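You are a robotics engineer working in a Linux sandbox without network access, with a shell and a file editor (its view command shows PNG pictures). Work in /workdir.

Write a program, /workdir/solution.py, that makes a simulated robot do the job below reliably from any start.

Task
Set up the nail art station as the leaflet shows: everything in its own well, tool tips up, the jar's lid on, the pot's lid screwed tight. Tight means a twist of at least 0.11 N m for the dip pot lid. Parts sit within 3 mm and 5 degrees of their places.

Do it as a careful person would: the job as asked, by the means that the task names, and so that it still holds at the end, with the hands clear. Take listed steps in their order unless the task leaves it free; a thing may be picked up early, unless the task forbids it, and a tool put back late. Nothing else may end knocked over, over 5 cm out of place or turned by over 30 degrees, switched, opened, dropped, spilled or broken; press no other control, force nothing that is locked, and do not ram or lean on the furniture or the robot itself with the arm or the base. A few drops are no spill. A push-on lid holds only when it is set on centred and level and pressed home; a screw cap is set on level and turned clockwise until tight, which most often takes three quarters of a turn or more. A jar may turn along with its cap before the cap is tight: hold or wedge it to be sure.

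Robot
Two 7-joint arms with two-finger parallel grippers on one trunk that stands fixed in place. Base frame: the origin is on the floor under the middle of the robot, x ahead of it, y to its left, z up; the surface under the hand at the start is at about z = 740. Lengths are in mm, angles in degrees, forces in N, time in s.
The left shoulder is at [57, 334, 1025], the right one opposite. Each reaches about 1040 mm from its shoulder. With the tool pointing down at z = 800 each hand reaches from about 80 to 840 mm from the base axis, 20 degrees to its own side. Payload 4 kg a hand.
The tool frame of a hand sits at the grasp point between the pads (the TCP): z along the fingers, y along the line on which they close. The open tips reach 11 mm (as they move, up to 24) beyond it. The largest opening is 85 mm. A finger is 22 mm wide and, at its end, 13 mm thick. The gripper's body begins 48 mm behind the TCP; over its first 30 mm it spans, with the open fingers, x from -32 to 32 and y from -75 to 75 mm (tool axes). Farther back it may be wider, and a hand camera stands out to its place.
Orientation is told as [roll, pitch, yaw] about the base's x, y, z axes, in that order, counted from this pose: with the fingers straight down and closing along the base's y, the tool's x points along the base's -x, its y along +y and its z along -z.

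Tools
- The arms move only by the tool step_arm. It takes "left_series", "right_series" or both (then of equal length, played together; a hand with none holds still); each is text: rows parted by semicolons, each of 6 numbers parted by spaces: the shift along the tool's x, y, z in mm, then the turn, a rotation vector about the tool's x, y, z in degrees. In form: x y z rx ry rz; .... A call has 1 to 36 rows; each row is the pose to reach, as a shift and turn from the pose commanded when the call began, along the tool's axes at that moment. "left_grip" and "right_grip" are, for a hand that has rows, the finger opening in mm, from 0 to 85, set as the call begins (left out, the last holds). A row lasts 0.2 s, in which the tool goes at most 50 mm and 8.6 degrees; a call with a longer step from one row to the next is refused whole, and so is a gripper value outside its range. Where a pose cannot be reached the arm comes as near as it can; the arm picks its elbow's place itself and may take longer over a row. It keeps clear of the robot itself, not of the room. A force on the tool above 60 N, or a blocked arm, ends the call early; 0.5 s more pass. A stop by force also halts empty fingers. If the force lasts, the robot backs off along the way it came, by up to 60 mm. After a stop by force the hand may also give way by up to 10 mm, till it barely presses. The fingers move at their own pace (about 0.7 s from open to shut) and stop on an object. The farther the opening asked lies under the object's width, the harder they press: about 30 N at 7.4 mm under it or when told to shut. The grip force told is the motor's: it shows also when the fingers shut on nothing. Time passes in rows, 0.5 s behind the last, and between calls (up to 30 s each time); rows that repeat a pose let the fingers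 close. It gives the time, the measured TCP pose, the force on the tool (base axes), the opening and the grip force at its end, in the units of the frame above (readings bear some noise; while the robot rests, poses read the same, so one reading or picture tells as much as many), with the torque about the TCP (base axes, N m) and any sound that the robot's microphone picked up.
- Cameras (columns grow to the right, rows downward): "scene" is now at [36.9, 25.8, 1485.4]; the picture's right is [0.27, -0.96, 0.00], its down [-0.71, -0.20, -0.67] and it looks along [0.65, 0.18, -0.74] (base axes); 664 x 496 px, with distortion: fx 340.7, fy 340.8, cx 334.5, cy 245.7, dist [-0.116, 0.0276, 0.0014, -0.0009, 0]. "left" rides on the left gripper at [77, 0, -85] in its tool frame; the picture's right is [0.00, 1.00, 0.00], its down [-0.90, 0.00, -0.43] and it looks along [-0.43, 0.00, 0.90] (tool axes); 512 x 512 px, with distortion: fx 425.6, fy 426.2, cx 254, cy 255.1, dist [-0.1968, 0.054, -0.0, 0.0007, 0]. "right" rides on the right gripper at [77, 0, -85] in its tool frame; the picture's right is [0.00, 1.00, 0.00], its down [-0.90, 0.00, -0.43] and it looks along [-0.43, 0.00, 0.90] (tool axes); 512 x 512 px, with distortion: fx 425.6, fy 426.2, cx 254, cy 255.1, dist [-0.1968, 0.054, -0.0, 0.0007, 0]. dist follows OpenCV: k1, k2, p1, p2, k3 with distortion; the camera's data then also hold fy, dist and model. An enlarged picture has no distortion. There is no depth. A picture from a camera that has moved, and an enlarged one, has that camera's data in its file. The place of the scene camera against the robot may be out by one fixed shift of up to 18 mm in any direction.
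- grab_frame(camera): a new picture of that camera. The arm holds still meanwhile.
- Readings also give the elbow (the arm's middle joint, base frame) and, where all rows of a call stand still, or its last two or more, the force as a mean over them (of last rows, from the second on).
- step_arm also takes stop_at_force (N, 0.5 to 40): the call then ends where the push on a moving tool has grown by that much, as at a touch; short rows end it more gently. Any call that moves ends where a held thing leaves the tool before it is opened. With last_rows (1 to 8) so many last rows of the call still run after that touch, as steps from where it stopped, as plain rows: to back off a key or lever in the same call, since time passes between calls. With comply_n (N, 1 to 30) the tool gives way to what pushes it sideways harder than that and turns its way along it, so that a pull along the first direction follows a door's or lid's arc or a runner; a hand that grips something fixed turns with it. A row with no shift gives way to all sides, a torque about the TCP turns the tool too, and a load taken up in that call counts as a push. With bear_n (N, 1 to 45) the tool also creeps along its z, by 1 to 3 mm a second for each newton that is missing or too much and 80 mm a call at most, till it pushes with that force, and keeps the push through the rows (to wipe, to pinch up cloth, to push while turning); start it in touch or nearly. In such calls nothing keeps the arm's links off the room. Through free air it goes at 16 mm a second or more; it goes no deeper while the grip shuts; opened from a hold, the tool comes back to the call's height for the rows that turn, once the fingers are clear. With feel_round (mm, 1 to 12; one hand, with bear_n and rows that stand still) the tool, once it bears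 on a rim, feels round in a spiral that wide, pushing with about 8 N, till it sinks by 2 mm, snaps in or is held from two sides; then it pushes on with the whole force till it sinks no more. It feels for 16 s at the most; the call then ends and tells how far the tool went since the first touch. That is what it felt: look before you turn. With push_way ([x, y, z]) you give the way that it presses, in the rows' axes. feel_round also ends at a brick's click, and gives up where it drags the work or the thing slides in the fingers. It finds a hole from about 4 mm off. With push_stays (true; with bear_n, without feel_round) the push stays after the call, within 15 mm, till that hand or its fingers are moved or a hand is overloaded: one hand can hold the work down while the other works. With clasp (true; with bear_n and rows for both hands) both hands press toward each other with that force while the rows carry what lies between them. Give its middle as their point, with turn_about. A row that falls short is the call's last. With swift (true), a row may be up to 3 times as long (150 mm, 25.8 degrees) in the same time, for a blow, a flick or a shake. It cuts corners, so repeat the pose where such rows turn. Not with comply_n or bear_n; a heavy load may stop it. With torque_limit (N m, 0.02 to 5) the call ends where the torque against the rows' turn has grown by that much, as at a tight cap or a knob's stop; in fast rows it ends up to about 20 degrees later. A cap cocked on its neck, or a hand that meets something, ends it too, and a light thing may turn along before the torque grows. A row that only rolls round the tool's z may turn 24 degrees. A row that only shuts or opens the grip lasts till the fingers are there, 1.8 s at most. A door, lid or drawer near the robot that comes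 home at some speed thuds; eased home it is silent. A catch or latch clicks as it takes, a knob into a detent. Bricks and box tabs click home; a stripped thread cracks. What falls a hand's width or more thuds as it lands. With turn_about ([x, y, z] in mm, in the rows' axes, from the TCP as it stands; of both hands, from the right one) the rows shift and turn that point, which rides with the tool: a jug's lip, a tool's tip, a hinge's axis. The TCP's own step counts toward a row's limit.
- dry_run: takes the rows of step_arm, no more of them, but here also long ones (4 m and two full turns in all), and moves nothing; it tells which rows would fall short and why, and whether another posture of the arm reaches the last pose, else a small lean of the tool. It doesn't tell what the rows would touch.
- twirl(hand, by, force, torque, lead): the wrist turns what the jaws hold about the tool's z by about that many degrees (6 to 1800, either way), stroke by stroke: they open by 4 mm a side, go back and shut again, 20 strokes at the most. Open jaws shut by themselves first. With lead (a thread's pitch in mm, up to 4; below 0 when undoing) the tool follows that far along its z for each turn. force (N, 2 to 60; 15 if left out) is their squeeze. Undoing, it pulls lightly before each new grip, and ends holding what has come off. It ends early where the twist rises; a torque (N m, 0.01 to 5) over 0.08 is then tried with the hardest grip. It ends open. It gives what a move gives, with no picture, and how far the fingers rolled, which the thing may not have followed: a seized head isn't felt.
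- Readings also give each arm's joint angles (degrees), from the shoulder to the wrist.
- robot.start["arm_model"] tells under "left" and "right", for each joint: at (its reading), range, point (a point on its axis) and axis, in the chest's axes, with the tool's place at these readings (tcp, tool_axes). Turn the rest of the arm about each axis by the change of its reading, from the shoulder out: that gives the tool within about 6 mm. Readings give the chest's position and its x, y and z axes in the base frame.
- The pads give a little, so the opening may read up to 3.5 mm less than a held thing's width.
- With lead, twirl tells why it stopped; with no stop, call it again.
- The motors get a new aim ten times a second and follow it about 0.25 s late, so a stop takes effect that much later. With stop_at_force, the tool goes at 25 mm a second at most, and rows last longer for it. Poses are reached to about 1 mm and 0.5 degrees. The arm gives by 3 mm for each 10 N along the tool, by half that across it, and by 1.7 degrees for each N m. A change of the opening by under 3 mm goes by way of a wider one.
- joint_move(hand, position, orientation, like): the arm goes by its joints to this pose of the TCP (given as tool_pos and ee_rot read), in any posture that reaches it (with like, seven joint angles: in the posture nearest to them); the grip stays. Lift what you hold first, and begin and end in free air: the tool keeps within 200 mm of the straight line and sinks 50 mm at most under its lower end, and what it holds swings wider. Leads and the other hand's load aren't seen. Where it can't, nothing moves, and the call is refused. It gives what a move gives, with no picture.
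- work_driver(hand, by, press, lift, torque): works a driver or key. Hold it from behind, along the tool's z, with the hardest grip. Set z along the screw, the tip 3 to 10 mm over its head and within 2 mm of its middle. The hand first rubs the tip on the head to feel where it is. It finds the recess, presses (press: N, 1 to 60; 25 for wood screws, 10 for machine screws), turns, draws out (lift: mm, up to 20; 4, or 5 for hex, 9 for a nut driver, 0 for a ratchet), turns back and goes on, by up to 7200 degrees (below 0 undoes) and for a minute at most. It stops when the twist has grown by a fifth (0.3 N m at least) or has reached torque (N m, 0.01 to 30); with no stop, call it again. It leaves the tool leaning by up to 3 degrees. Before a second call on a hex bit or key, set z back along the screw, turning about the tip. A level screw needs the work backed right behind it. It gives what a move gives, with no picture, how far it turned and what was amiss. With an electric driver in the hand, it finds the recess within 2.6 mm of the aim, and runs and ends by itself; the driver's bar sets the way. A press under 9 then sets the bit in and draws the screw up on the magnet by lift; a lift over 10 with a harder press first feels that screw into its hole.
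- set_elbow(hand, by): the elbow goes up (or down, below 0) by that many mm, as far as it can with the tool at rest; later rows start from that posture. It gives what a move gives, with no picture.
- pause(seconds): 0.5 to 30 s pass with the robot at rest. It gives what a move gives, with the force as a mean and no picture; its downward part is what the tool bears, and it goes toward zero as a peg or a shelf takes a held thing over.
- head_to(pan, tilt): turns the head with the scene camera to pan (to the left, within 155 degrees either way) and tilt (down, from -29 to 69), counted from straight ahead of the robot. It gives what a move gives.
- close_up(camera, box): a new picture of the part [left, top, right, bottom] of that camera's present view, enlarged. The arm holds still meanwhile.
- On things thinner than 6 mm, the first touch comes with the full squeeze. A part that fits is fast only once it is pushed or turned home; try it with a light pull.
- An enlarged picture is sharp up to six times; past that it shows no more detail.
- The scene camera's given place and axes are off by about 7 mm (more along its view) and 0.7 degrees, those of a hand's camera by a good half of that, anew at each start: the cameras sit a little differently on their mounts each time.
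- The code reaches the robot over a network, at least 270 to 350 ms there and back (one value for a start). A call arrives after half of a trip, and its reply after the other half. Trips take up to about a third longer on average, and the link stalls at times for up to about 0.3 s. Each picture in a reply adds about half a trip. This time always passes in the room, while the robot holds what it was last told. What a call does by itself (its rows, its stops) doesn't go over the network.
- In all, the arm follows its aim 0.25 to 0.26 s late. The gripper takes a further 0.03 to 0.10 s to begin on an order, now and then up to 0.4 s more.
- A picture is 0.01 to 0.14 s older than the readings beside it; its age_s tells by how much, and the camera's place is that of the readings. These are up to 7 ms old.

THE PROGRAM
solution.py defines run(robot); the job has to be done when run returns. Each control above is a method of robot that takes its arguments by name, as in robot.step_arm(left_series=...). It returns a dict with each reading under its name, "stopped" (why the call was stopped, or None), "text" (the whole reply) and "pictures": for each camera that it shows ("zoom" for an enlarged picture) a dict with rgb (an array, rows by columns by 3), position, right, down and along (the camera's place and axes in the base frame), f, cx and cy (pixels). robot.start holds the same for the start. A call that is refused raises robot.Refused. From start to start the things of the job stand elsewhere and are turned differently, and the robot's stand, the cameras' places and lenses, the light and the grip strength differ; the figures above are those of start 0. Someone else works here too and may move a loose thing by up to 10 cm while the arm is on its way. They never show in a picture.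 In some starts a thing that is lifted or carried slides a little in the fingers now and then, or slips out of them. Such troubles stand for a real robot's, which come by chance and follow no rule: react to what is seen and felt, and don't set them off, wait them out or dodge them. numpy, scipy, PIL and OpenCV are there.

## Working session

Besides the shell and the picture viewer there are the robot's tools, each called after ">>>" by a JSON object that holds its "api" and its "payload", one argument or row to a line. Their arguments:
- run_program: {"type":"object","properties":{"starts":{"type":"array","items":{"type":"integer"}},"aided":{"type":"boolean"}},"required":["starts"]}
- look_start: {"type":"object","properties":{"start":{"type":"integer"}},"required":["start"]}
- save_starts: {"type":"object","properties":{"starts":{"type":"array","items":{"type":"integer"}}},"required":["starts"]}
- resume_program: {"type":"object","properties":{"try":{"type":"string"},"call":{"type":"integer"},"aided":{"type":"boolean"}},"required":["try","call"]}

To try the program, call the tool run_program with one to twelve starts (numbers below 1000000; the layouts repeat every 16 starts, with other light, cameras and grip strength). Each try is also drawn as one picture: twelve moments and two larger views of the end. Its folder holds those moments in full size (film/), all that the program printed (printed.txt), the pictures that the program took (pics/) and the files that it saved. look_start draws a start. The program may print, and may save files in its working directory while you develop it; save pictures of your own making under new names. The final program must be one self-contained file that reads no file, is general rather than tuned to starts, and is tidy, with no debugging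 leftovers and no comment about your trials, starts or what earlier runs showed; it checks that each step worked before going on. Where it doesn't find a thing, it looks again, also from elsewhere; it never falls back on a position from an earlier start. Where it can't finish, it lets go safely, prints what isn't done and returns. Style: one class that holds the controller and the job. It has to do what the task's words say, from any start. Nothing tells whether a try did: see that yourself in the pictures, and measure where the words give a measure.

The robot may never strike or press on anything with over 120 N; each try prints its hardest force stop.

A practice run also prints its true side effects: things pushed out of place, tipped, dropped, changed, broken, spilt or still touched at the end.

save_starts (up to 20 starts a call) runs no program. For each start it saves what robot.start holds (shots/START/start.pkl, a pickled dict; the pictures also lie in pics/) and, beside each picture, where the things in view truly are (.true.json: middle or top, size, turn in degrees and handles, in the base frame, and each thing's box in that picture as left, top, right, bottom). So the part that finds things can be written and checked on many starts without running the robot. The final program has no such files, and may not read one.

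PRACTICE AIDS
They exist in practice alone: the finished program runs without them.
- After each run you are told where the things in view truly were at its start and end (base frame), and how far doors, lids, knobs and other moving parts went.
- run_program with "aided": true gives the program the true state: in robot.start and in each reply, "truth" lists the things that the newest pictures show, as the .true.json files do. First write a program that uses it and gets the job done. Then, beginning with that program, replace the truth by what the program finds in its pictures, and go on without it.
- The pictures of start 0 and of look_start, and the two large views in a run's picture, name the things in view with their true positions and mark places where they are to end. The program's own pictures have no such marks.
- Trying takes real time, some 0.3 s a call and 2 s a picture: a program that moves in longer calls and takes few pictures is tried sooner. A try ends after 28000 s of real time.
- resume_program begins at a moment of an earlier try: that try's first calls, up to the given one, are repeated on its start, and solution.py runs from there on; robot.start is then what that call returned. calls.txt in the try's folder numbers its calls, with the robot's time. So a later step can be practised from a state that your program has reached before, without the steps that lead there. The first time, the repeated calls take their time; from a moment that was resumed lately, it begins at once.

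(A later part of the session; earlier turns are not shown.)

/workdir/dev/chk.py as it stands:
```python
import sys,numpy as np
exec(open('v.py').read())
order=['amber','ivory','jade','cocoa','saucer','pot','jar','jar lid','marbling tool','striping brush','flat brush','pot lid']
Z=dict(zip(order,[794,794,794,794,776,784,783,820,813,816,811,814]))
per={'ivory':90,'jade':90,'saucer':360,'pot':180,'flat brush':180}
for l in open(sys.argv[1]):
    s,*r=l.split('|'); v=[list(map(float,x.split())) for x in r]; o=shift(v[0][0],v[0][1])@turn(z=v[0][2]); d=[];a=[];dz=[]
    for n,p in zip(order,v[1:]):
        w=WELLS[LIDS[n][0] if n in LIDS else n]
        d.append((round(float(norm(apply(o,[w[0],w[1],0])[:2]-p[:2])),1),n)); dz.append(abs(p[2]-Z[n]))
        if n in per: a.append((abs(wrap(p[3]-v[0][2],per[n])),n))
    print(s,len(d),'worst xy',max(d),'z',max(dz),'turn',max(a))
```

>>> {"api": "run_program", "payload": {
  "starts": [168,139,140,141,142,143,144,145,146,147,148,149]
}}

```text
start 168: the program ran to its end; ended at 864 s after 367 calls; force stops 0; side effects: none; picture: runs/046_start168/film.png
truly, at the start (base frame, mm): desk organiser middle [517.0, 100.0, 757.0], turned 0.0 degrees; amber polish bottle middle [383.0, -105.0, 778.0], turned 163.0 degrees; ivory polish bottle middle [567.0, -58.0, 778.0], turned 36.0 degrees; jade polish bottle middle [652.0, -161.0, 778.0], turned -123.0 degrees; cocoa polish bottle middle [505.0, -233.0, 778.0], turned 92.0 degrees; mixing saucer middle [486.0, -158.0, 749.0], turned 24.0 degrees; dip pot middle [682.0, 277.0, 772.0], turned 38.0 degrees; wipes jar middle [852.0, 305.0, 769.0], turned 9.0 degrees; wipes jar lid middle [582.0, 403.0, 755.0], turned 10.0 degrees; marbling tool middle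 [429.0, 305.0, 758.0], turned -85.0 degrees; striping brush middle [436.0, 266.0, 758.0], turned -85.0 degrees; flat brush middle [423.0, 345.0, 758.0], turned -85.0 degrees; dip pot lid middle [612.0, -258.0, 747.0], turned 119.0 degrees; brush rest middle [417.0, 304.0, 749.0], turned -85.0 degrees; pleated filter middle [548.0, -465.0, 750.0], turned -94.0 degrees; wrist rest middle [433.0, -520.0, 757.0], turned -92.0 degrees
truly, at the end (base frame, mm): desk organiser middle [517.0, 100.0, 757.0], turned 0.0 degrees; amber polish bottle middle [399.0, 58.0, 794.0], turned 179.0 degrees; ivory polish bottle middle [453.0, 58.0, 794.0], turned -1.0 degrees; jade polish bottle middle [506.0, 59.0, 794.0], turned -180.0 degrees; cocoa polish bottle middle [556.0, 58.0, 794.0], turned 138.0 degrees; mixing saucer middle [624.0, 60.0, 776.0], turned 1.0 degrees; dip pot middle [406.0, 139.0, 784.0], turned 1.0 degrees; wipes jar middle [484.0, 139.0, 783.0], turned 146.0 degrees; wipes jar lid middle [484.0, 139.0, 820.0], turned -19.0 degrees; marbling tool middle [557.0, 145.0, 813.0], turned -15.0 degrees; striping brush middle [597.0, 145.0, 816.0], turned -15.0 degrees; flat brush middle [636.0, 146.0, 811.0], turned -1.0 degrees; dip pot lid middle [406.0, 139.0, 814.0], turned -14.0 degrees; wrist rest middle [433.0, -520.0, 757.0], turned -92.0 degrees; teal mailer right outer wall middle [493.0, 565.0, 741.0], turned to -0.0 degrees (shut 90.0, open 0.0); teal mailer right wall top middle [493.0, 535.0, 741.0], turned to -0.0 degrees (shut 90.0, open 0.0)
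truly, parts that move: teal mailer right outer wall turns from 90 (shut) to 0 (open) degrees: -0 at the start, -0 to -0 on the way, -0 at the end; teal mailer right wall top turns from 90 (shut) to 0 (open) degrees: -0 at the start, -0 to -0 on the way, -0 at the end; teal mailer right front ear turns from 90 (shut) to 0 (open) degrees: -0 at the start, -0 to -0 on the way, -0 at the end; teal mailer right inner wall turns from 90 (shut) to 0 (open) degrees: -0 at the start, -0 to -0 on the way, -0 at the end; teal mailer right back ear turns from 90 (shut) to 0 (open) degrees: 0 at the start, 0 to 0 on the way, 0 at the end
The station is set up.

start 139: the program ran to its end; ended at 795 s after 340 calls; force stops 0; side effects: none; picture: runs/046_start139/film.png
truly, at the start (base frame, mm): desk organiser middle [488.0, -45.0, 757.0], turned -91.0 degrees; amber polish bottle middle [369.0, -193.0, 778.0], turned -173.0 degrees; ivory polish bottle middle [533.0, -431.0, 778.0], turned 168.0 degrees; jade polish bottle middle [421.0, -370.0, 778.0], turned 178.0 degrees; cocoa polish bottle middle [364.0, 15.0, 778.0], turned -90.0 degrees; mixing saucer middle [552.0, -309.0, 749.0], turned -48.0 degrees; dip pot middle [662.0, 151.0, 772.0], turned 51.0 degrees; wipes jar middle [616.0, 235.0, 769.0], turned 159.0 degrees; wipes jar lid middle [632.0, -204.0, 755.0], turned 127.0 degrees; marbling tool middle [473.0, 252.0, 758.0], turned -110.0 degrees; striping brush middle [462.0, 213.0, 758.0], turned -110.0 degrees; flat brush middle [485.0, 290.0, 758.0], turned -110.0 degrees; dip pot lid middle [464.0, -277.0, 747.0], turned 1.0 degrees; brush rest middle [462.0, 256.0, 749.0], turned -110.0 degrees; pleated filter middle [548.0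, -565.0, 750.0], turned -94.0 degrees; teal mailer right inner wall middle [493.0, 404.0, 741.0], turned to -0.0 degrees (shut 90.0, open 0.0)
truly, at the end (base frame, mm): desk organiser middle [488.0, -45.0, 757.0], turned -91.0 degrees; amber polish bottle middle [449.0, 73.0, 794.0], turned -143.0 degrees; ivory polish bottle middle [448.0, 20.0, 794.0], turned -91.0 degrees; jade polish bottle middle [447.0, -32.0, 794.0], turned -91.0 degrees; cocoa polish bottle middle [445.0, -84.0, 794.0], turned -91.0 degrees; mixing saucer middle [446.0, -152.0, 776.0], turned -91.0 degrees; dip pot middle [531.0, 63.0, 784.0], turned -90.0 degrees; wipes jar middle [529.0, -14.0, 783.0], turned 128.0 degrees; wipes jar lid middle [528.0, -15.0, 820.0], turned 162.0 degrees; marbling tool middle [532.0, -86.0, 813.0], turned -122.0 degrees; striping brush middle [531.0, -126.0, 816.0], turned -121.0 degrees; flat brush middle [530.0, -166.0, 811.0], turned -91.0 degrees; dip pot lid middle [531.0, 63.0, 814.0], turned -165.0 degrees; wrist rest middle [433.0, -620.0, 757.0], turned -92.0 degrees; teal mailer middle [493.0, 580.0, 741.0], turned -90.0 degrees; teal mailer front wall middle [414.0, 580.0, 741.0], turned to 0.0 degrees (shut 90.0, open 0.0)
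truly, parts that move: teal mailer right inner wall turns from 90 (shut) to 0 (open) degrees: -0 at the start, -0 to -0 on the way, -0 at the end; teal mailer front wall turns from 90 (shut) to 0 (open) degrees: 0 at the start, 0 to 0 on the way, 0 at the end; teal mailer right front ear turns from 90 (shut) to 0 (open) degrees: -0 at the start, -0 to -0 on the way, -0 at the end; teal mailer right wall top turns from 90 (shut) to 0 (open) degrees: -0 at the start, -0 to -0 on the way, -0 at the end
The station is set up.

start 140: the program ran to its end; ended at 906 s after 371 calls; force stops 0; side effects: none; picture: runs/046_start140/film.png
truly, at the start (base frame, mm): desk organiser middle [522.0, 96.0, 757.0], turned -84.0 degrees; amber polish bottle middle [457.0, -156.0, 778.0], turned 74.0 degrees; ivory polish bottle middle [420.0, -243.0, 778.0], turned 159.0 degrees; jade polish bottle middle [620.0, -171.0, 778.0], turned 1.0 degrees; cocoa polish bottle middle [659.0, 42.0, 778.0], turned -119.0 degrees; mixing saucer middle [540.0, -133.0, 749.0], turned 96.0 degrees; dip pot middle [713.0, 210.0, 772.0], turned -145.0 degrees; wipes jar middle [709.0, 491.0, 769.0], turned -22.0 degrees; wipes jar lid middle [698.0, -111.0, 755.0], turned -134.0 degrees; marbling tool middle [528.0, 363.0, 758.0], turned -76.0 degrees; striping brush middle [541.0, 325.0, 758.0], turned -76.0 degrees; flat brush middle [517.0, 402.0, 758.0], turned -76.0 degrees; dip pot lid middle [825.0, -147.0, 747.0], turned 107.0 degrees; brush rest middle [517.0, 361.0, 749.0], turned -76.0 degrees; teal mailer right inner wall middle [493.0, 554.0, 741.0], turned to -0.0 degrees (shut 90.0, open 0.0)
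truly, at the end (base frame, mm): desk organiser middle [522.0, 96.0, 757.0], turned -84.0 degrees; amber polish bottle middle [469.0, 208.0, 794.0], turned 49.0 degrees; ivory polish bottle middle [473.0, 156.0, 794.0], turned -174.0 degrees; jade polish bottle middle [480.0, 104.0, 794.0], turned 96.0 degrees; cocoa polish bottle middle [486.0, 52.0, 794.0], turned -143.0 degrees; mixing saucer middle [493.0, -15.0, 776.0], turned -84.0 degrees; dip pot middle [551.0, 208.0, 784.0], turned 95.0 degrees; wipes jar middle [559.0, 131.0, 783.0], turned -46.0 degrees; wipes jar lid middle [559.0, 130.0, 820.0], turned -114.0 degrees; marbling tool middle [572.0, 61.0, 813.0], turned -113.0 degrees; striping brush middle [575.0, 21.0, 816.0], turned -100.0 degrees; flat brush middle [579.0, -19.0, 811.0], turned -84.0 degrees; dip pot lid middle [551.0, 208.0, 814.0], turned -96.0 degrees; teal mailer right inner wall middle [493.0, 554.0, 741.0], turned to -0.0 degrees (shut 90.0, open 0.0); teal mailer right wall top middle [493.0, 585.0, 741.0], turned to -0.0 degrees (shut 90.0, open 0.0); wrist rest middle [433.0, -470.0, 757.0], turned -92.0 degrees
truly, parts that move: teal mailer right inner wall turns from 90 (shut) to 0 (open) degrees: -0 at the start, -0 to -0 on the way, -0 at the end; teal mailer right wall top turns from 90 (shut) to 0 (open) degrees: -0 at the start, -0 to -0 on the way, -0 at the end; teal mailer right outer wall turns from 90 (shut) to 0 (open) degrees: -0 at the start, -0 to -0 on the way, -0 at the end; teal mailer right lid wing turns from 90 (shut) to 0 (open) degrees: 0 at the start, 0 to 0 on the way, 0 at the end; teal mailer right back ear turns from 90 (shut) to 0 (open) degrees: 0 at the start, 0 to 0 on the way, 0 at the end
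The station is set up.

start 141: the program ran to its end; ended at 864 s after 377 calls; force stops 0; side effects: none; picture: runs/046_start141/film.png
truly, at the start (base frame, mm): desk organiser middle [536.0, -87.0, 757.0], turned -92.0 degrees; amber polish bottle middle [488.0, -282.0, 778.0], turned 4.0 degrees; ivory polish bottle middle [706.0, -403.0, 778.0], turned 74.0 degrees; jade polish bottle middle [636.0, -398.0, 778.0], turned -111.0 degrees; cocoa polish bottle middle [487.0, -350.0, 778.0], turned 59.0 degrees; mixing saucer middle [679.0, -206.0, 749.0], turned 118.0 degrees; dip pot middle [662.0, 290.0, 772.0], turned 85.0 degrees; wipes jar middle [714.0, 98.0, 769.0], turned 90.0 degrees; wipes jar lid middle [730.0, -14.0, 755.0], turned 54.0 degrees; marbling tool middle [588.0, 193.0, 758.0], turned -94.0 degrees; striping brush middle [589.0, 153.0, 758.0], turned -94.0 degrees; flat brush middle [590.0, 233.0, 758.0], turned -94.0 degrees; dip pot lid middle [704.0, -102.0, 747.0], turned 113.0 degrees; brush rest middle [576.0, 194.0, 749.0], turned -94.0 degrees; teal mailer right inner wall middle [543.0, 404.0, 741.0], turned to -0.0 degrees (shut 90.0, open 0.0)
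truly, at the end (base frame, mm): desk organiser middle [536.0, -87.0, 757.0], turned -92.0 degrees; amber polish bottle middle [497.0, 31.0, 794.0], turned 32.0 degrees; ivory polish bottle middle [497.0, -22.0, 794.0], turned 177.0 degrees; jade polish bottle middle [495.0, -73.0, 794.0], turned -2.0 degrees; cocoa polish bottle middle [493.0, -125.0, 794.0], turned 57.0 degrees; mixing saucer middle [493.0, -193.0, 776.0], turned -92.0 degrees; dip pot middle [580.0, 21.0, 784.0], turned -92.0 degrees; wipes jar middle [577.0, -56.0, 783.0], turned 58.0 degrees; wipes jar lid middle [576.0, -56.0, 820.0], turned 50.0 degrees; marbling tool middle [580.0, -129.0, 813.0], turned -122.0 degrees; striping brush middle [578.0, -168.0, 816.0], turned -108.0 degrees; flat brush middle [577.0, -209.0, 811.0], turned -92.0 degrees; dip pot lid middle [580.0, 21.0, 814.0], turned -70.0 degrees; wrist rest middle [483.0, -620.0, 757.0], turned -92.0 degrees; teal mailer front wall middle [464.0, 580.0, 741.0], turned to 0.0 degrees (shut 90.0, open 0.0); teal mailer middle [543.0, 580.0, 741.0], turned -90.0 degrees
truly, parts that move: teal mailer right inner wall turns from 90 (shut) to 0 (open) degrees: -0 at the start, -0 to -0 on the way, -0 at the end; teal mailer front wall turns from 90 (shut) to 0 (open) degrees: 0 at the start, 0 to 0 on the way, 0 at the end; teal mailer right front ear turns from 90 (shut) to 0 (open) degrees: -0 at the start, -0 to -0 on the way, -0 at the end; teal mailer right wall top turns from 90 (shut) to 0 (open) degrees: -0 at the start, -0 to -0 on the way, -0 at the end
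The station is set up.

start 142: the program ran to its end; ended at 953 s after 413 calls; force stops 0; side effects: none; picture: runs/046_start142/film.png
truly, at the start (base frame, mm): desk organiser middle [598.0, 140.0, 757.0], turned -90.0 degrees; amber polish bottle middle [465.0, 42.0, 778.0], turned 136.0 degrees; ivory polish bottle middle [592.0, -138.0, 778.0], turned 167.0 degrees; jade polish bottle middle [600.0, -72.0, 778.0], turned -99.0 degrees; cocoa polish bottle middle [717.0, 119.0, 778.0], turned -94.0 degrees; mixing saucer middle [670.0, -68.0, 749.0], turned 28.0 degrees; dip pot middle [780.0, 201.0, 772.0], turned 153.0 degrees; wipes jar middle [673.0, 522.0, 769.0], turned 157.0 degrees; wipes jar lid middle [783.0, 329.0, 755.0], turned 115.0 degrees; marbling tool middle [546.0, 414.0, 758.0], turned -88.0 degrees; striping brush middle [551.0, 374.0, 758.0], turned -88.0 degrees; flat brush middle [544.0, 454.0, 758.0], turned -88.0 degrees; dip pot lid middle [672.0, -179.0, 747.0], turned 120.0 degrees; brush rest middle [534.0, 414.0, 749.0], turned -88.0 degrees; teal mailer right inner wall middle [593.0, 604.0, 741.0], turned to -0.0 degrees (shut 90.0, open 0.0); teal mailer right wall top middle [593.0, 635.0, 741.0], turned to -0.0 degrees (shut 90.0, open 0.0)
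truly, at the end (base frame, mm): desk organiser middle [598.0, 140.0, 757.0], turned -90.0 degrees; amber polish bottle middle [555.0, 259.0, 794.0], turned 92.0 degrees; ivory polish bottle middle [556.0, 205.0, 794.0], turned -90.0 degrees; jade polish bottle middle [557.0, 151.0, 794.0], turned -180.0 degrees; cocoa polish bottle middle [557.0, 101.0, 794.0], turned -108.0 degrees; mixing saucer middle [559.0, 33.0, 776.0], turned -90.0 degrees; dip pot middle [638.0, 250.0, 784.0], turned 90.0 degrees; wipes jar middle [638.0, 171.0, 783.0], turned 144.0 degrees; wipes jar lid middle [638.0, 171.0, 820.0], turned 118.0 degrees; marbling tool middle [643.0, 100.0, 813.0], turned -59.0 degrees; striping brush middle [643.0, 60.0, 816.0], turned -76.0 degrees; flat brush middle [643.0, 20.0, 811.0], turned -89.0 degrees; dip pot lid middle [638.0, 250.0, 814.0], turned -14.0 degrees; dust collector case middle [583.0, -670.0, 780.0], turned -90.0 degrees; wrist rest middle [533.0, -420.0, 757.0], turned -92.0 degrees; teal mailer right front ear middle [515.0, 674.0, 741.0], turned to -0.0 degrees (shut 90.0, open 0.0)
truly, parts that move: teal mailer right inner wall turns from 90 (shut) to 0 (open) degrees: -0 at the start, -0 to -0 on the way, -0 at the end; teal mailer right wall top turns from 90 (shut) to 0 (open) degrees: -0 at the start, -0 to -0 on the way, -0 at the end; teal mailer right front ear turns from 90 (shut) to 0 (open) degrees: -0 at the start, -0 to -0 on the way, -0 at the end; teal mailer right back ear turns from 90 (shut) to 0 (open) degrees: 0 at the start, 0 to 0 on the way, 0 at the end
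The station is set up.

start 143: the program ran to its end; ended at 813 s after 347 calls; force stops 0; side effects: none; picture: runs/046_start143/film.png
truly, at the start (base frame, mm): desk organiser middle [508.0, -1.0, 757.0], turned -94.0 degrees; amber polish bottle middle [690.0, -89.0, 778.0], turned -85.0 degrees; ivory polish bottle middle [529.0, -218.0, 778.0], turned 102.0 degrees; jade polish bottle middle [542.0, -361.0, 778.0], turned 149.0 degrees; cocoa polish bottle middle [371.0, 41.0, 778.0], turned -107.0 degrees; mixing saucer middle [617.0, -271.0, 749.0], turned -124.0 degrees; dip pot middle [624.0, 238.0, 772.0], turned 35.0 degrees; wipes jar middle [643.0, 325.0, 769.0], turned -36.0 degrees; wipes jar lid middle [679.0, -4.0, 755.0], turned 8.0 degrees; marbling tool middle [472.0, 248.0, 758.0], turned -98.0 degrees; striping brush middle [469.0, 208.0, 758.0], turned -98.0 degrees; flat brush middle [476.0, 288.0, 758.0], turned -98.0 degrees; dip pot lid middle [411.0, -224.0, 747.0], turned 134.0 degrees; brush rest middle [460.0, 250.0, 749.0], turned -98.0 degrees; pleated filter middle [548.0, -515.0, 750.0], turned -94.0 degrees; teal mailer right inner wall middle [493.0, 455.0, 741.0], turned to -0.0 degrees (shut 90.0, open 0.0)
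truly, at the end (base frame, mm): desk organiser middle [508.0, -1.0, 757.0], turned -94.0 degrees; amber polish bottle middle [474.0, 120.0, 794.0], turned -74.0 degrees; ivory polish bottle middle [471.0, 67.0, 794.0], turned 177.0 degrees; jade polish bottle middle [468.0, 15.0, 794.0], turned -94.0 degrees; cocoa polish bottle middle [464.0, -38.0, 794.0], turned -110.0 degrees; mixing saucer middle [462.0, -105.0, 776.0], turned -94.0 degrees; dip pot middle [556.0, 106.0, 784.0], turned -93.0 degrees; wipes jar middle [551.0, 29.0, 783.0], turned -98.0 degrees; wipes jar lid middle [551.0, 29.0, 820.0], turned 7.0 degrees; marbling tool middle [551.0, -44.0, 813.0], turned -124.0 degrees; striping brush middle [547.0, -83.0, 816.0], turned -109.0 degrees; flat brush middle [545.0, -124.0, 811.0], turned -94.0 degrees; dip pot lid middle [556.0, 106.0, 814.0], turned -4.0 degrees; wrist rest middle [433.0, -570.0, 757.0], turned -92.0 degrees; teal mailer right outer wall middle [493.0, 516.0, 741.0], turned to -0.0 degrees (shut 90.0, open 0.0); teal mailer right front ear middle [415.0, 524.0, 741.0], turned to -0.0 degrees (shut 90.0, open 0.0)
truly, parts that move: teal mailer right inner wall turns from 90 (shut) to 0 (open) degrees: -0 at the start, -0 to -0 on the way, -0 at the end; teal mailer right outer wall turns from 90 (shut) to 0 (open) degrees: -0 at the start, -0 to -0 on the way, -0 at the end; teal mailer right front ear turns from 90 (shut) to 0 (open) degrees: -0 at the start, -0 to -0 on the way, -0 at the end; teal mailer right lid wing turns from 90 (shut) to 0 (open) degrees: 0 at the start, 0 to 0 on the way, 0 at the end; teal mailer right wall top turns from 90 (shut) to 0 (open) degrees: -0 at the start, -0 to -0 on the way, -0 at the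 end
The station is set up.

start 144: the program ran to its end; ended at 963 s after 414 calls; force stops 0; side effects: none; picture: runs/046_start144/film.png
truly, at the start (base frame, mm): desk organiser middle [557.0, 99.0, 757.0], turned -100.0 degrees; amber polish bottle middle [722.0, -94.0, 778.0], turned -38.0 degrees; ivory polish bottle middle [535.0, -231.0, 778.0], turned 176.0 degrees; jade polish bottle middle [463.0, -186.0, 778.0], turned -52.0 degrees; cocoa polish bottle middle [477.0, -115.0, 778.0], turned 53.0 degrees; mixing saucer middle [598.0, -145.0, 749.0], turned 79.0 degrees; dip pot middle [745.0, 239.0, 772.0], turned 168.0 degrees; wipes jar middle [694.0, 526.0, 769.0], turned 154.0 degrees; wipes jar lid middle [743.0, 114.0, 755.0], turned -135.0 degrees; marbling tool middle [618.0, 350.0, 758.0], turned -98.0 degrees; striping brush middle [615.0, 310.0, 758.0], turned -98.0 degrees; flat brush middle [622.0, 390.0, 758.0], turned -98.0 degrees; dip pot lid middle [704.0, -207.0, 747.0], turned 166.0 degrees; brush rest middle [606.0, 352.0, 749.0], turned -98.0 degrees; teal mailer right inner wall middle [543.0, 554.0, 741.0], turned to -0.0 degrees (shut 90.0, open 0.0); teal mailer right wall top middle [543.0, 585.0, 741.0], turned to -0.0 degrees (shut 90.0, open 0.0)
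truly, at the end (base frame, mm): desk organiser middle [557.0, 99.0, 757.0], turned -100.0 degrees; amber polish bottle middle [538.0, 222.0, 794.0], turned -4.0 degrees; ivory polish bottle middle [528.0, 170.0, 794.0], turned -101.0 degrees; jade polish bottle middle [519.0, 119.0, 794.0], turned -10.0 degrees; cocoa polish bottle middle [509.0, 68.0, 794.0], turned 59.0 degrees; mixing saucer middle [498.0, 1.0, 776.0], turned -101.0 degrees; dip pot middle [616.0, 200.0, 784.0], turned 79.0 degrees; wipes jar middle [603.0, 122.0, 783.0], turned 129.0 degrees; wipes jar lid middle [602.0, 123.0, 820.0], turned -131.0 degrees; marbling tool middle [594.0, 51.0, 813.0], turned -101.0 degrees; striping brush middle [587.0, 12.0, 816.0], turned -115.0 degrees; flat brush middle [579.0, -27.0, 811.0], turned -101.0 degrees; dip pot lid middle [616.0, 200.0, 814.0], turned 20.0 degrees; wrist rest middle [483.0, -470.0, 757.0], turned -92.0 degrees; teal mailer right front ear middle [465.0, 624.0, 741.0], turned to -0.0 degrees (shut 90.0, open 0.0); teal mailer right inner wall middle [543.0, 554.0, 741.0], turned to -0.0 degrees (shut 90.0, open 0.0)
truly, parts that move: teal mailer right inner wall turns from 90 (shut) to 0 (open) degrees: -0 at the start, -0 to -0 on the way, -0 at the end; teal mailer right wall top turns from 90 (shut) to 0 (open) degrees: -0 at the start, -0 to -0 on the way, -0 at the end; teal mailer right front ear turns from 90 (shut) to 0 (open) degrees: -0 at the start, -0 to -0 on the way, -0 at the end; teal mailer right lid wing turns from 90 (shut) to 0 (open) degrees: 0 at the start, 0 to 0 on the way, 0 at the end; teal mailer right back ear turns from 90 (shut) to 0 (open) degrees: 0 at the start, 0 to 0 on the way, 0 at the end
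The station is set up.

start 145: the program ran to its end; ended at 785 s after 344 calls; force stops 0; side effects: none; picture: runs/046_start145/film.png
truly, at the start (base frame, mm): desk organiser middle [459.0, 51.0, 757.0], turned -85.0 degrees; amber polish bottle middle [448.0, -176.0, 778.0], turned -53.0 degrees; ivory polish bottle middle [623.0, -73.0, 778.0], turned 147.0 degrees; jade polish bottle middle [334.0, -141.0, 778.0], turned -125.0 degrees; cocoa polish bottle middle [631.0, -165.0, 778.0], turned 76.0 degrees; mixing saucer middle [582.0, -281.0, 749.0], turned 25.0 degrees; dip pot middle [626.0, 231.0, 772.0], turned 42.0 degrees; wipes jar middle [347.0, 449.0, 769.0], turned -177.0 degrees; wipes jar lid middle [559.0, 383.0, 755.0], turned 81.0 degrees; marbling tool middle [442.0, 321.0, 758.0], turned -74.0 degrees; striping brush middle [456.0, 283.0, 758.0], turned -74.0 degrees; flat brush middle [429.0, 359.0, 758.0], turned -74.0 degrees; dip pot lid middle [378.0, -253.0, 747.0], turned 118.0 degrees; brush rest middle [430.0, 318.0, 749.0], turned -74.0 degrees; pleated filter middle [498.0, -465.0, 750.0], turned -94.0 degrees; teal mailer right inner wall middle [443.0, 505.0, 741.0], turned to -0.0 degrees (shut 90.0, open 0.0)
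truly, at the end (base frame, mm): desk organiser middle [459.0, 51.0, 757.0], turned -85.0 degrees; amber polish bottle middle [407.0, 165.0, 794.0], turned -33.0 degrees; ivory polish bottle middle [411.0, 112.0, 794.0], turned -176.0 degrees; jade polish bottle middle [416.0, 60.0, 794.0], turned -86.0 degrees; cocoa polish bottle middle [420.0, 9.0, 794.0], turned 110.0 degrees; mixing saucer middle [429.0, -60.0, 776.0], turned -85.0 degrees; dip pot middle [488.0, 164.0, 784.0], turned -84.0 degrees; wipes jar middle [496.0, 87.0, 783.0], turned 157.0 degrees; wipes jar lid middle [495.0, 87.0, 820.0], turned 72.0 degrees; marbling tool middle [507.0, 16.0, 813.0], turned -85.0 degrees; striping brush middle [511.0, -24.0, 816.0], turned -100.0 degrees; flat brush middle [514.0, -64.0, 811.0], turned -85.0 degrees; dip pot lid middle [488.0, 164.0, 814.0], turned -11.0 degrees; pleated filter middle [498.0, -580.0, 750.0], turned -85.0 degrees; teal mailer right outer wall middle [443.0, 565.0, 741.0], turned to -0.0 degrees (shut 90.0, open 0.0); teal mailer right wall top middle [443.0, 535.0, 741.0], turned to -0.0 degrees (shut 90.0, open 0.0)
truly, parts that move: teal mailer right inner wall turns from 90 (shut) to 0 (open) degrees: -0 at the start, -0 to -0 on the way, -0 at the end; teal mailer right outer wall turns from 90 (shut) to 0 (open) degrees: -0 at the start, -0 to -0 on the way, -0 at the end; teal mailer right wall top turns from 90 (shut) to 0 (open) degrees: -0 at the start, -0 to -0 on the way, -0 at the end; teal mailer right front ear turns from 90 (shut) to 0 (open) degrees: -0 at the start, -0 to -0 on the way, -0 at the end
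The station is set up.

start 146: the program ran to its end; ended at 798 s after 319 calls; force stops 0; side effects: none; picture: runs/046_start146/film.png
truly, at the start (base frame, mm): desk organiser middle [504.0, 8.0, 757.0], turned -91.0 degrees; amber polish bottle middle [755.0, -181.0, 778.0], turned -176.0 degrees; ivory polish bottle middle [531.0, -251.0, 778.0], turned -155.0 degrees; jade polish bottle middle [716.0, -257.0, 778.0], turned 152.0 degrees; cocoa polish bottle middle [528.0, -191.0, 778.0], turned -170.0 degrees; mixing saucer middle [708.0, -59.0, 749.0], turned -42.0 degrees; dip pot middle [654.0, 153.0, 772.0], turned -94.0 degrees; wipes jar middle [676.0, 407.0, 769.0], turned -99.0 degrees; wipes jar lid middle [511.0, 414.0, 755.0], turned 14.0 degrees; marbling tool middle [582.0, 293.0, 758.0], turned -57.0 degrees; striping brush middle [607.0, 261.0, 758.0], turned -57.0 degrees; flat brush middle [559.0, 326.0, 758.0], turned -57.0 degrees; dip pot lid middle [452.0, -235.0, 747.0], turned 98.0 degrees; brush rest middle [572.0, 286.0, 749.0], turned -57.0 degrees; teal mailer right inner wall middle [543.0, 504.0, 741.0], turned to -0.0 degrees (shut 90.0, open 0.0); pleated filter middle [598.0, -465.0, 750.0], turned -94.0 degrees
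truly, at the end (base frame, mm): desk organiser middle [504.0, 8.0, 757.0], turned -91.0 degrees; amber polish bottle middle [464.0, 127.0, 794.0], turned -117.0 degrees; ivory polish bottle middle [464.0, 72.0, 794.0], turned -90.0 degrees; jade polish bottle middle [463.0, 22.0, 794.0], turned -179.0 degrees; cocoa polish bottle middle [462.0, -30.0, 794.0], turned 177.0 degrees; mixing saucer middle [463.0, -98.0, 776.0], turned -91.0 degrees; dip pot middle [546.0, 117.0, 784.0], turned -91.0 degrees; wipes jar middle [545.0, 40.0, 783.0], turned -127.0 degrees; wipes jar lid middle [545.0, 40.0, 820.0], turned -16.0 degrees; marbling tool middle [549.0, -32.0, 813.0], turned -121.0 degrees; striping brush middle [549.0, -72.0, 816.0], turned -106.0 degrees; flat brush middle [548.0, -112.0, 811.0], turned -90.0 degrees; dip pot lid middle [546.0, 117.0, 814.0], turned -37.0 degrees; wrist rest middle [483.0, -520.0, 757.0], turned -92.0 degrees; teal mailer right front ear middle [465.0, 574.0, 741.0], turned to -0.0 degrees (shut 90.0, open 0.0); teal mailer right outer wall middle [543.0, 565.0, 741.0], turned to -0.0 degrees (shut 90.0, open 0.0)
truly, parts that move: teal mailer right inner wall turns from 90 (shut) to 0 (open) degrees: -0 at the start, -0 to -0 on the way, -0 at the end; teal mailer right front ear turns from 90 (shut) to 0 (open) degrees: -0 at the start, -0 to -0 on the way, -0 at the end; teal mailer right outer wall turns from 90 (shut) to 0 (open) degrees: -0 at the start, -0 to -0 on the way, -0 at the end; teal mailer right wall top turns from 90 (shut) to 0 (open) degrees: -0 at the start, -0 to -0 on the way, -0 at the end; teal mailer right back ear turns from 90 (shut) to 0 (open) degrees: 0 at the start, 0 to 0 on the way, 0 at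 the end
The station is set up.

start 147: the program ran to its end; ended at 863 s after 375 calls; force stops 0; side effects: none; picture: runs/046_start147/film.png
truly, at the start (base frame, mm): desk organiser middle [394.0, -4.0, 757.0], turned -95.0 degrees; amber polish bottle middle [377.0, -233.0, 778.0], turned -26.0 degrees; ivory polish bottle middle [632.0, -244.0, 778.0], turned 57.0 degrees; jade polish bottle middle [304.0, -255.0, 778.0], turned -116.0 degrees; cocoa polish bottle middle [452.0, -204.0, 778.0], turned -144.0 degrees; mixing saucer middle [528.0, -270.0, 749.0], turned 107.0 degrees; dip pot middle [547.0, 21.0, 772.0], turned 134.0 degrees; wipes jar middle [592.0, 351.0, 769.0], turned -135.0 degrees; wipes jar lid middle [575.0, 196.0, 755.0], turned -127.0 degrees; marbling tool middle [405.0, 296.0, 758.0], turned -58.0 degrees; striping brush middle [429.0, 264.0, 758.0], turned -58.0 degrees; flat brush middle [382.0, 329.0, 758.0], turned -58.0 degrees; dip pot lid middle [707.0, -293.0, 747.0], turned 179.0 degrees; brush rest middle [395.0, 289.0, 749.0], turned -58.0 degrees; pleated filter middle [448.0, -515.0, 750.0], turned -94.0 degrees; station leaflet middle [766.0, 69.0, 873.0], turned -92.0 degrees
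truly, at the end (base frame, mm): desk organiser middle [394.0, -4.0, 757.0], turned -95.0 degrees; amber polish bottle middle [363.0, 118.0, 794.0], turned -1.0 degrees; ivory polish bottle middle [357.0, 64.0, 794.0], turned 175.0 degrees; jade polish bottle middle [354.0, 12.0, 794.0], turned 175.0 degrees; cocoa polish bottle middle [350.0, -40.0, 794.0], turned -133.0 degrees; mixing saucer middle [345.0, -108.0, 776.0], turned -96.0 degrees; dip pot middle [445.0, 102.0, 784.0], turned 85.0 degrees; wipes jar middle [438.0, 24.0, 783.0], turned -170.0 degrees; wipes jar lid middle [438.0, 24.0, 820.0], turned -133.0 degrees; marbling tool middle [436.0, -48.0, 813.0], turned -95.0 degrees; striping brush middle [432.0, -88.0, 816.0], turned -110.0 degrees; flat brush middle [429.0, -127.0, 811.0], turned -95.0 degrees; dip pot lid middle [445.0, 102.0, 814.0], turned 6.0 degrees; pleated filter middle [448.0, -515.0, 750.0], turned -94.0 degrees; teal mailer right back ear middle [471.0, 524.0, 741.0], turned to 0.0 degrees (shut 90.0, open 0.0); pleated filter middle [448.0, -630.0, 750.0], turned -85.0 degrees
truly, parts that move: teal mailer right back ear turns from 90 (shut) to 0 (open) degrees: 0 at the start, 0 to 0 on the way, 0 at the end; teal mailer back wall turns from 90 (shut) to 0 (open) degrees: -0 at the start, -0 to -0 on the way, -0 at the end; teal mailer right outer wall turns from 90 (shut) to 0 (open) degrees: -0 at the start, -0 to -0 on the way, -0 at the end; teal mailer right lid wing turns from 90 (shut) to 0 (open) degrees: 0 at the start, 0 to 0 on the way, 0 at the end; teal mailer right inner wall turns from 90 (shut) to 0 (open) degrees: -0 at the start, -0 to -0 on the way, -0 at the end; teal mailer right wall top turns from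 90 (shut) to 0 (open) degrees: -0 at the start, -0 to -0 on the way, -0 at the end
Could not put away (pot lid) - it was moved
The station is set up.

start 148: the program ran to its end; ended at 868 s after 393 calls; force stops 0; side effects: none; picture: runs/046_start148/film.png
truly, at the start (base frame, mm): desk organiser middle [443.0, 171.0, 757.0], turned -91.0 degrees; amber polish bottle middle [534.0, -34.0, 778.0], turned -23.0 degrees; ivory polish bottle middle [591.0, 233.0, 778.0], turned -29.0 degrees; jade polish bottle middle [490.0, -189.0, 778.0], turned 67.0 degrees; cocoa polish bottle middle [361.0, -179.0, 778.0], turned 176.0 degrees; mixing saucer middle [574.0, -146.0, 749.0], turned 36.0 degrees; dip pot middle [547.0, 513.0, 772.0], turned 9.0 degrees; wipes jar middle [698.0, 423.0, 769.0], turned 165.0 degrees; wipes jar lid middle [591.0, 45.0, 755.0], turned 27.0 degrees; marbling tool middle [505.0, 407.0, 758.0], turned -73.0 degrees; striping brush middle [520.0, 369.0, 758.0], turned -73.0 degrees; flat brush middle [492.0, 444.0, 758.0], turned -73.0 degrees; dip pot lid middle [611.0, 165.0, 747.0], turned 162.0 degrees; brush rest middle [494.0, 403.0, 749.0], turned -73.0 degrees; teal mailer right inner wall middle [443.0, 605.0, 741.0], turned to -0.0 degrees (shut 90.0, open 0.0); teal mailer right wall top middle [443.0, 635.0, 741.0], turned to -0.0 degrees (shut 90.0, open 0.0)
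truly, at the end (base frame, mm): desk organiser middle [443.0, 171.0, 757.0], turned -91.0 degrees; amber polish bottle middle [404.0, 289.0, 794.0], turned -20.0 degrees; ivory polish bottle middle [403.0, 235.0, 794.0], turned -93.0 degrees; jade polish bottle middle [402.0, 184.0, 794.0], turned 89.0 degrees; cocoa polish bottle middle [401.0, 132.0, 794.0], turned -138.0 degrees; mixing saucer middle [400.0, 65.0, 776.0], turned -92.0 degrees; dip pot middle [486.0, 281.0, 784.0], turned -91.0 degrees; wipes jar middle [485.0, 202.0, 783.0], turned 148.0 degrees; wipes jar lid middle [485.0, 202.0, 820.0], turned 56.0 degrees; marbling tool middle [487.0, 130.0, 813.0], turned -123.0 degrees; striping brush middle [486.0, 90.0, 816.0], turned -107.0 degrees; flat brush middle [485.0, 50.0, 811.0], turned -92.0 degrees; dip pot lid middle [486.0, 281.0, 814.0], turned 26.0 degrees; dust collector case middle [433.0, -670.0, 780.0], turned -90.0 degrees; teal mailer right inner wall middle [443.0, 605.0, 741.0], turned to -0.0 degrees (shut 90.0, open 0.0); teal mailer right wall top middle [443.0, 635.0, 741.0], turned to -0.0 degrees (shut 90.0, open 0.0)
truly, parts that move: teal mailer right inner wall turns from 90 (shut) to 0 (open) degrees: -0 at the start, -0 to -0 on the way, -0 at the end; teal mailer right wall top turns from 90 (shut) to 0 (open) degrees: -0 at the start, -0 to -0 on the way, -0 at the end; teal mailer right outer wall turns from 90 (shut) to 0 (open) degrees: -0 at the start, -0 to -0 on the way, -0 at the end; teal mailer right lid wing turns from 90 (shut) to 0 (open) degrees: 0 at the start, 0 to 0 on the way, 0 at the end
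The station is set up.

start 149: the program ran to its end; ended at 1105 s after 457 calls; force stops 0; side effects: none; picture: runs/046_start149/film.png
truly, at the start (base frame, mm): desk organiser middle [382.0, -7.0, 757.0], turned -82.0 degrees; amber polish bottle middle [372.0, -246.0, 778.0], turned 5.0 degrees; ivory polish bottle middle [459.0, -223.0, 778.0], turned -91.0 degrees; jade polish bottle middle [383.0, -309.0, 778.0], turned 145.0 degrees; cocoa polish bottle middle [551.0, -95.0, 778.0], turned 157.0 degrees; mixing saucer middle [535.0, -171.0, 749.0], turned 105.0 degrees; dip pot middle [355.0, 418.0, 772.0], turned -51.0 degrees; wipes jar middle [525.0, 417.0, 769.0], turned 57.0 degrees; wipes jar lid middle [716.0, 223.0, 755.0], turned 53.0 degrees; marbling tool middle [452.0, 284.0, 758.0], turned -121.0 degrees; striping brush middle [434.0, 249.0, 758.0], turned -121.0 degrees; flat brush middle [471.0, 320.0, 758.0], turned -121.0 degrees; dip pot lid middle [555.0, 39.0, 747.0], turned -154.0 degrees; brush rest middle [442.0, 291.0, 749.0], turned -121.0 degrees; station leaflet middle [753.0, -86.0, 873.0], turned -81.0 degrees; teal mailer right inner wall middle [393.0, 505.0, 741.0], turned to -0.0 degrees (shut 90.0, open 0.0)
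truly, at the end (base frame, mm): desk organiser middle [382.0, -7.0, 757.0], turned -82.0 degrees; amber polish bottle middle [324.0, 104.0, 794.0], turned 44.0 degrees; ivory polish bottle middle [331.0, 51.0, 794.0], turned 9.0 degrees; jade polish bottle middle [339.0, 0.0, 794.0], turned -171.0 degrees; cocoa polish bottle middle [346.0, -53.0, 794.0], turned 156.0 degrees; mixing saucer middle [357.0, -120.0, 776.0], turned -82.0 degrees; dip pot middle [406.0, 109.0, 784.0], turned -82.0 degrees; wipes jar middle [417.0, 30.0, 783.0], turned 18.0 degrees; wipes jar lid middle [417.0, 31.0, 820.0], turned 40.0 degrees; marbling tool middle [432.0, -40.0, 813.0], turned -82.0 degrees; striping brush middle [438.0, -80.0, 816.0], turned -98.0 degrees; flat brush middle [444.0, -119.0, 811.0], turned -83.0 degrees; dip pot lid middle [406.0, 109.0, 814.0], turned -24.0 degrees; pleated filter middle [448.0, -580.0, 750.0], turned -85.0 degrees; teal mailer right back ear middle [471.0, 574.0, 741.0], turned to 0.0 degrees (shut 90.0, open 0.0); teal mailer right outer wall middle [393.0, 565.0, 741.0], turned to -0.0 degrees (shut 90.0, open 0.0)
truly, parts that move: teal mailer right inner wall turns from 90 (shut) to 0 (open) degrees: -0 at the start, -0 to -0 on the way, -0 at the end; teal mailer right back ear turns from 90 (shut) to 0 (open) degrees: 0 at the start, 0 to 0 on the way, 0 at the end; teal mailer right outer wall turns from 90 (shut) to 0 (open) degrees: -0 at the start, -0 to -0 on the way, -0 at the end; teal mailer right wall top turns from 90 (shut) to 0 (open) degrees: -0 at the start, -0 to -0 on the way, -0 at the end; teal mailer right lid wing turns from 90 (shut) to 0 (open) degrees: 0 at the start, 0 to 0 on the way, 0 at the end
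Could not put away (pot lid) - it is not where it was
Could not put away (saucer) - the fingers met something on their way
Could not put away (saucer) - the fingers met something on their way
Could not put away (saucer) - the fingers met something on their way
Could not put away (saucer) - it slipped out of the fingers
Could not put away (flat brush) - it was moved
The station is set up.
```

```bash
cd /workdir/dev
cat > e046.txt <<'EOF'
168|517 100 0|399 58 794 179|453 58 794 -1|506 59 794 -180|556 58 794 138|624 60 776 1|406 139 784 1|484 139 783 146|484 139 820 -19|557 145 813 -15|597 145 816 -15|636 146 811 -1|406 139 814 -14
139|488 -45 -91|449 73 794 -143|448 20 794 -91|447 -32 794 -91|445 -84 794 -91|446 -152 776 -91|531 63 784 -90|529 -14 783 128|528 -15 820 162|532 -86 813 -122|531 -126 816 -121|530 -166 811 -91|531 63 814 -165
140|522 96 -84|469 208 794 49|473 156 794 -174|480 104 794 96|486 52 794 -143|493 -15 776 -84|551 208 784 95|559 131 783 -46|559 130 820 -114|572 61 813 -113|575 21 816 -100|579 -19 811 -84|551 208 814 -96
141|536 -87 -92|497 31 794 32|497 -22 794 177|495 -73 794 -2|493 -125 794 57|493 -193 776 -92|580 21 784 -92|577 -56 783 58|576 -56 820 50|580 -129 813 -122|578 -168 816 -108|577 -209 811 -92|580 21 814 -70
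142|598 140 -90|555 259 794 92|556 205 794 -90|557 151 794 -180|557 101 794 -108|559 33 776 -90|638 250 784 90|638 171 783 144|638 171 820 118|643 100 813 -59|643 60 816 -76|643 20 811 -89|638 250 814 -14
143|508 -1 -94|474 120 794 -74|471 67 794 177|468 15 794 -94|464 -38 794 -110|462 -105 776 -94|556 106 784 -93|551 29 783 -98|551 29 820 7|551 -44 813 -124|547 -83 816 -109|545 -124 811 -94|556 106 814 -4
144|557 99 -100|538 222 794 -4|528 170 794 -101|519 119 794 -10|509 68 794 59|498 1 776 -101|616 200 784 79|603 122 783 129|602 123 820 -131|594 51 813 -101|587 12 816 -115|579 -27 811 -101|616 200 814 20
145|459 51 -85|407 165 794 -33|411 112 794 -176|416 60 794 -86|420 9 794 110|429 -60 776 -85|488 164 784 -84|496 87 783 157|495 87 820 72|507 16 813 -85|511 -24 816 -100|514 -64 811 -85|488 164 814 -11
146|504 8 -91|464 127 794 -117|464 72 794 -90|463 22 794 -179|462 -30 794 177|463 -98 776 -91|546 117 784 -91|545 40 783 -127|545 40 820 -16|549 -32 813 -121|549 -72 816 -106|548 -112 811 -90|546 117 814 -37
147|394 -4 -95|363 118 794 -1|357 64 794 175|354 12 794 175|350 -40 794 -133|345 -108 776 -96|445 102 784 85|438 24 783 -170|438 24 820 -133|436 -48 813 -95|432 -88 816 -110|429 -127 811 -95|445 102 814 6
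148|443 171 -91|404 289 794 -20|403 235 794 -93|402 184 794 89|401 132 794 -138|400 65 776 -92|486 281 784 -91|485 202 783 148|485 202 820 56|487 130 813 -123|486 90 816 -107|485 50 811 -92|486 281 814 26
149|382 -7 -82|324 104 794 44|331 51 794 9|339 0 794 -171|346 -53 794 156|357 -120 776 -82|406 109 784 -82|417 30 783 18|417 31 820 40|432 -40 813 -82|438 -80 816 -98|444 -119 811 -83|406 109 814 -24
EOF
python3 chk.py e046.txt; ls ../runs/046_start149/pics/*.png | xargs -n1 basename | tr '\n' ' '
```

```text
168 12 worst xy (1.7, 'pot lid') z 0.0 turn (1.0, 'saucer')
139 12 worst xy (1.9, 'jar lid') z 0.0 turn (1.0, 'pot')
140 12 worst xy (2.4, 'jar lid') z 0.0 turn (1.0, 'pot')
141 12 worst xy (2.1, 'amber') z 0.0 turn (1.0, 'ivory')
142 12 worst xy (1.8, 'amber') z 0.0 turn (1.0, 'flat brush')
143 12 worst xy (1.2, 'saucer') z 0.0 turn (1.0, 'pot')
144 12 worst xy (1.9, 'jar') z 0.0 turn (1.0, 'saucer')
145 12 worst xy (1.7, 'pot lid') z 0.0 turn (1.0, 'pot')
146 12 worst xy (1.3, 'striping brush') z 0.0 turn (2.0, 'jade')
147 12 worst xy (1.3, 'ivory') z 0.0 turn (1.0, 'saucer')
148 12 worst xy (1.5, 'saucer') z 0.0 turn (2.0, 'ivory')
149 12 worst xy (1.6, 'pot lid') z 0.0 turn (1.0, 'jade')
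000_left.png 000_right.png 000_scene.png 006_zoom.png 007_zoom.png 008_zoom.png 012_left.png 015_left.png 018_left.png 021_left.png 024_left.png 030_right.png 033_right.png 035_right.png 038_right.png 040_right.png 044_zoom.png 045_zoom.png 046_zoom.png 050_left.png 055_left.png 057_left.png 061_left.png 073_left.png 077_left.png 080_left.png 084_left.png 087_left.png 098_left.png 101_left.png 105_left.png 107_left.png 111_left.png 120_left.png 123_left.png 128_left.png 130_left.png 133_left.png 136_left.png 140_left.png 142_left.png 146_left.png 159_left.png 162_right.png 167_right.png 174_right.png 177_right.png 179_right.png 181_right.png 185_right.png 191_right.png 193_right.png 195_right.png 198_right.png 203_right.png 209_right.png 212_right.png 214_right.png 216_right.png 220_right.png 222_right.png 226_right.png 228_right.png 230_right.png 233_right.png 236_right.png 238_right.png 242_right.png 253_right.png 255_right.png 259_right.png 261_right.png 266_right.png 269_right.png 272_right.png 274_right.png 277_right.png 288_right.png 291_right.png 295_right.png 298_right.png 301_right.png 312_right.png 315_right.png 318_right.png 320_right.png 323_right.png 331_right.png 333_right.png 337_right.png 340_right.png 343_right.png 360_right.png 370_right.png 375_left.png 379_left.png 384_left.png 388_left.png 391_left.png 394_left.png 408_right.png 416_right.png 417_zoom.png 420_left.png 425_left.png 428_left.png 431_left.png 445_right.png 456_right.png 459_left.png 462_left.png 464_left.png 467_left.png 484_right.png 495_right.png 497_right.png 499_right.png 501_right.png 503_right.png 
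```

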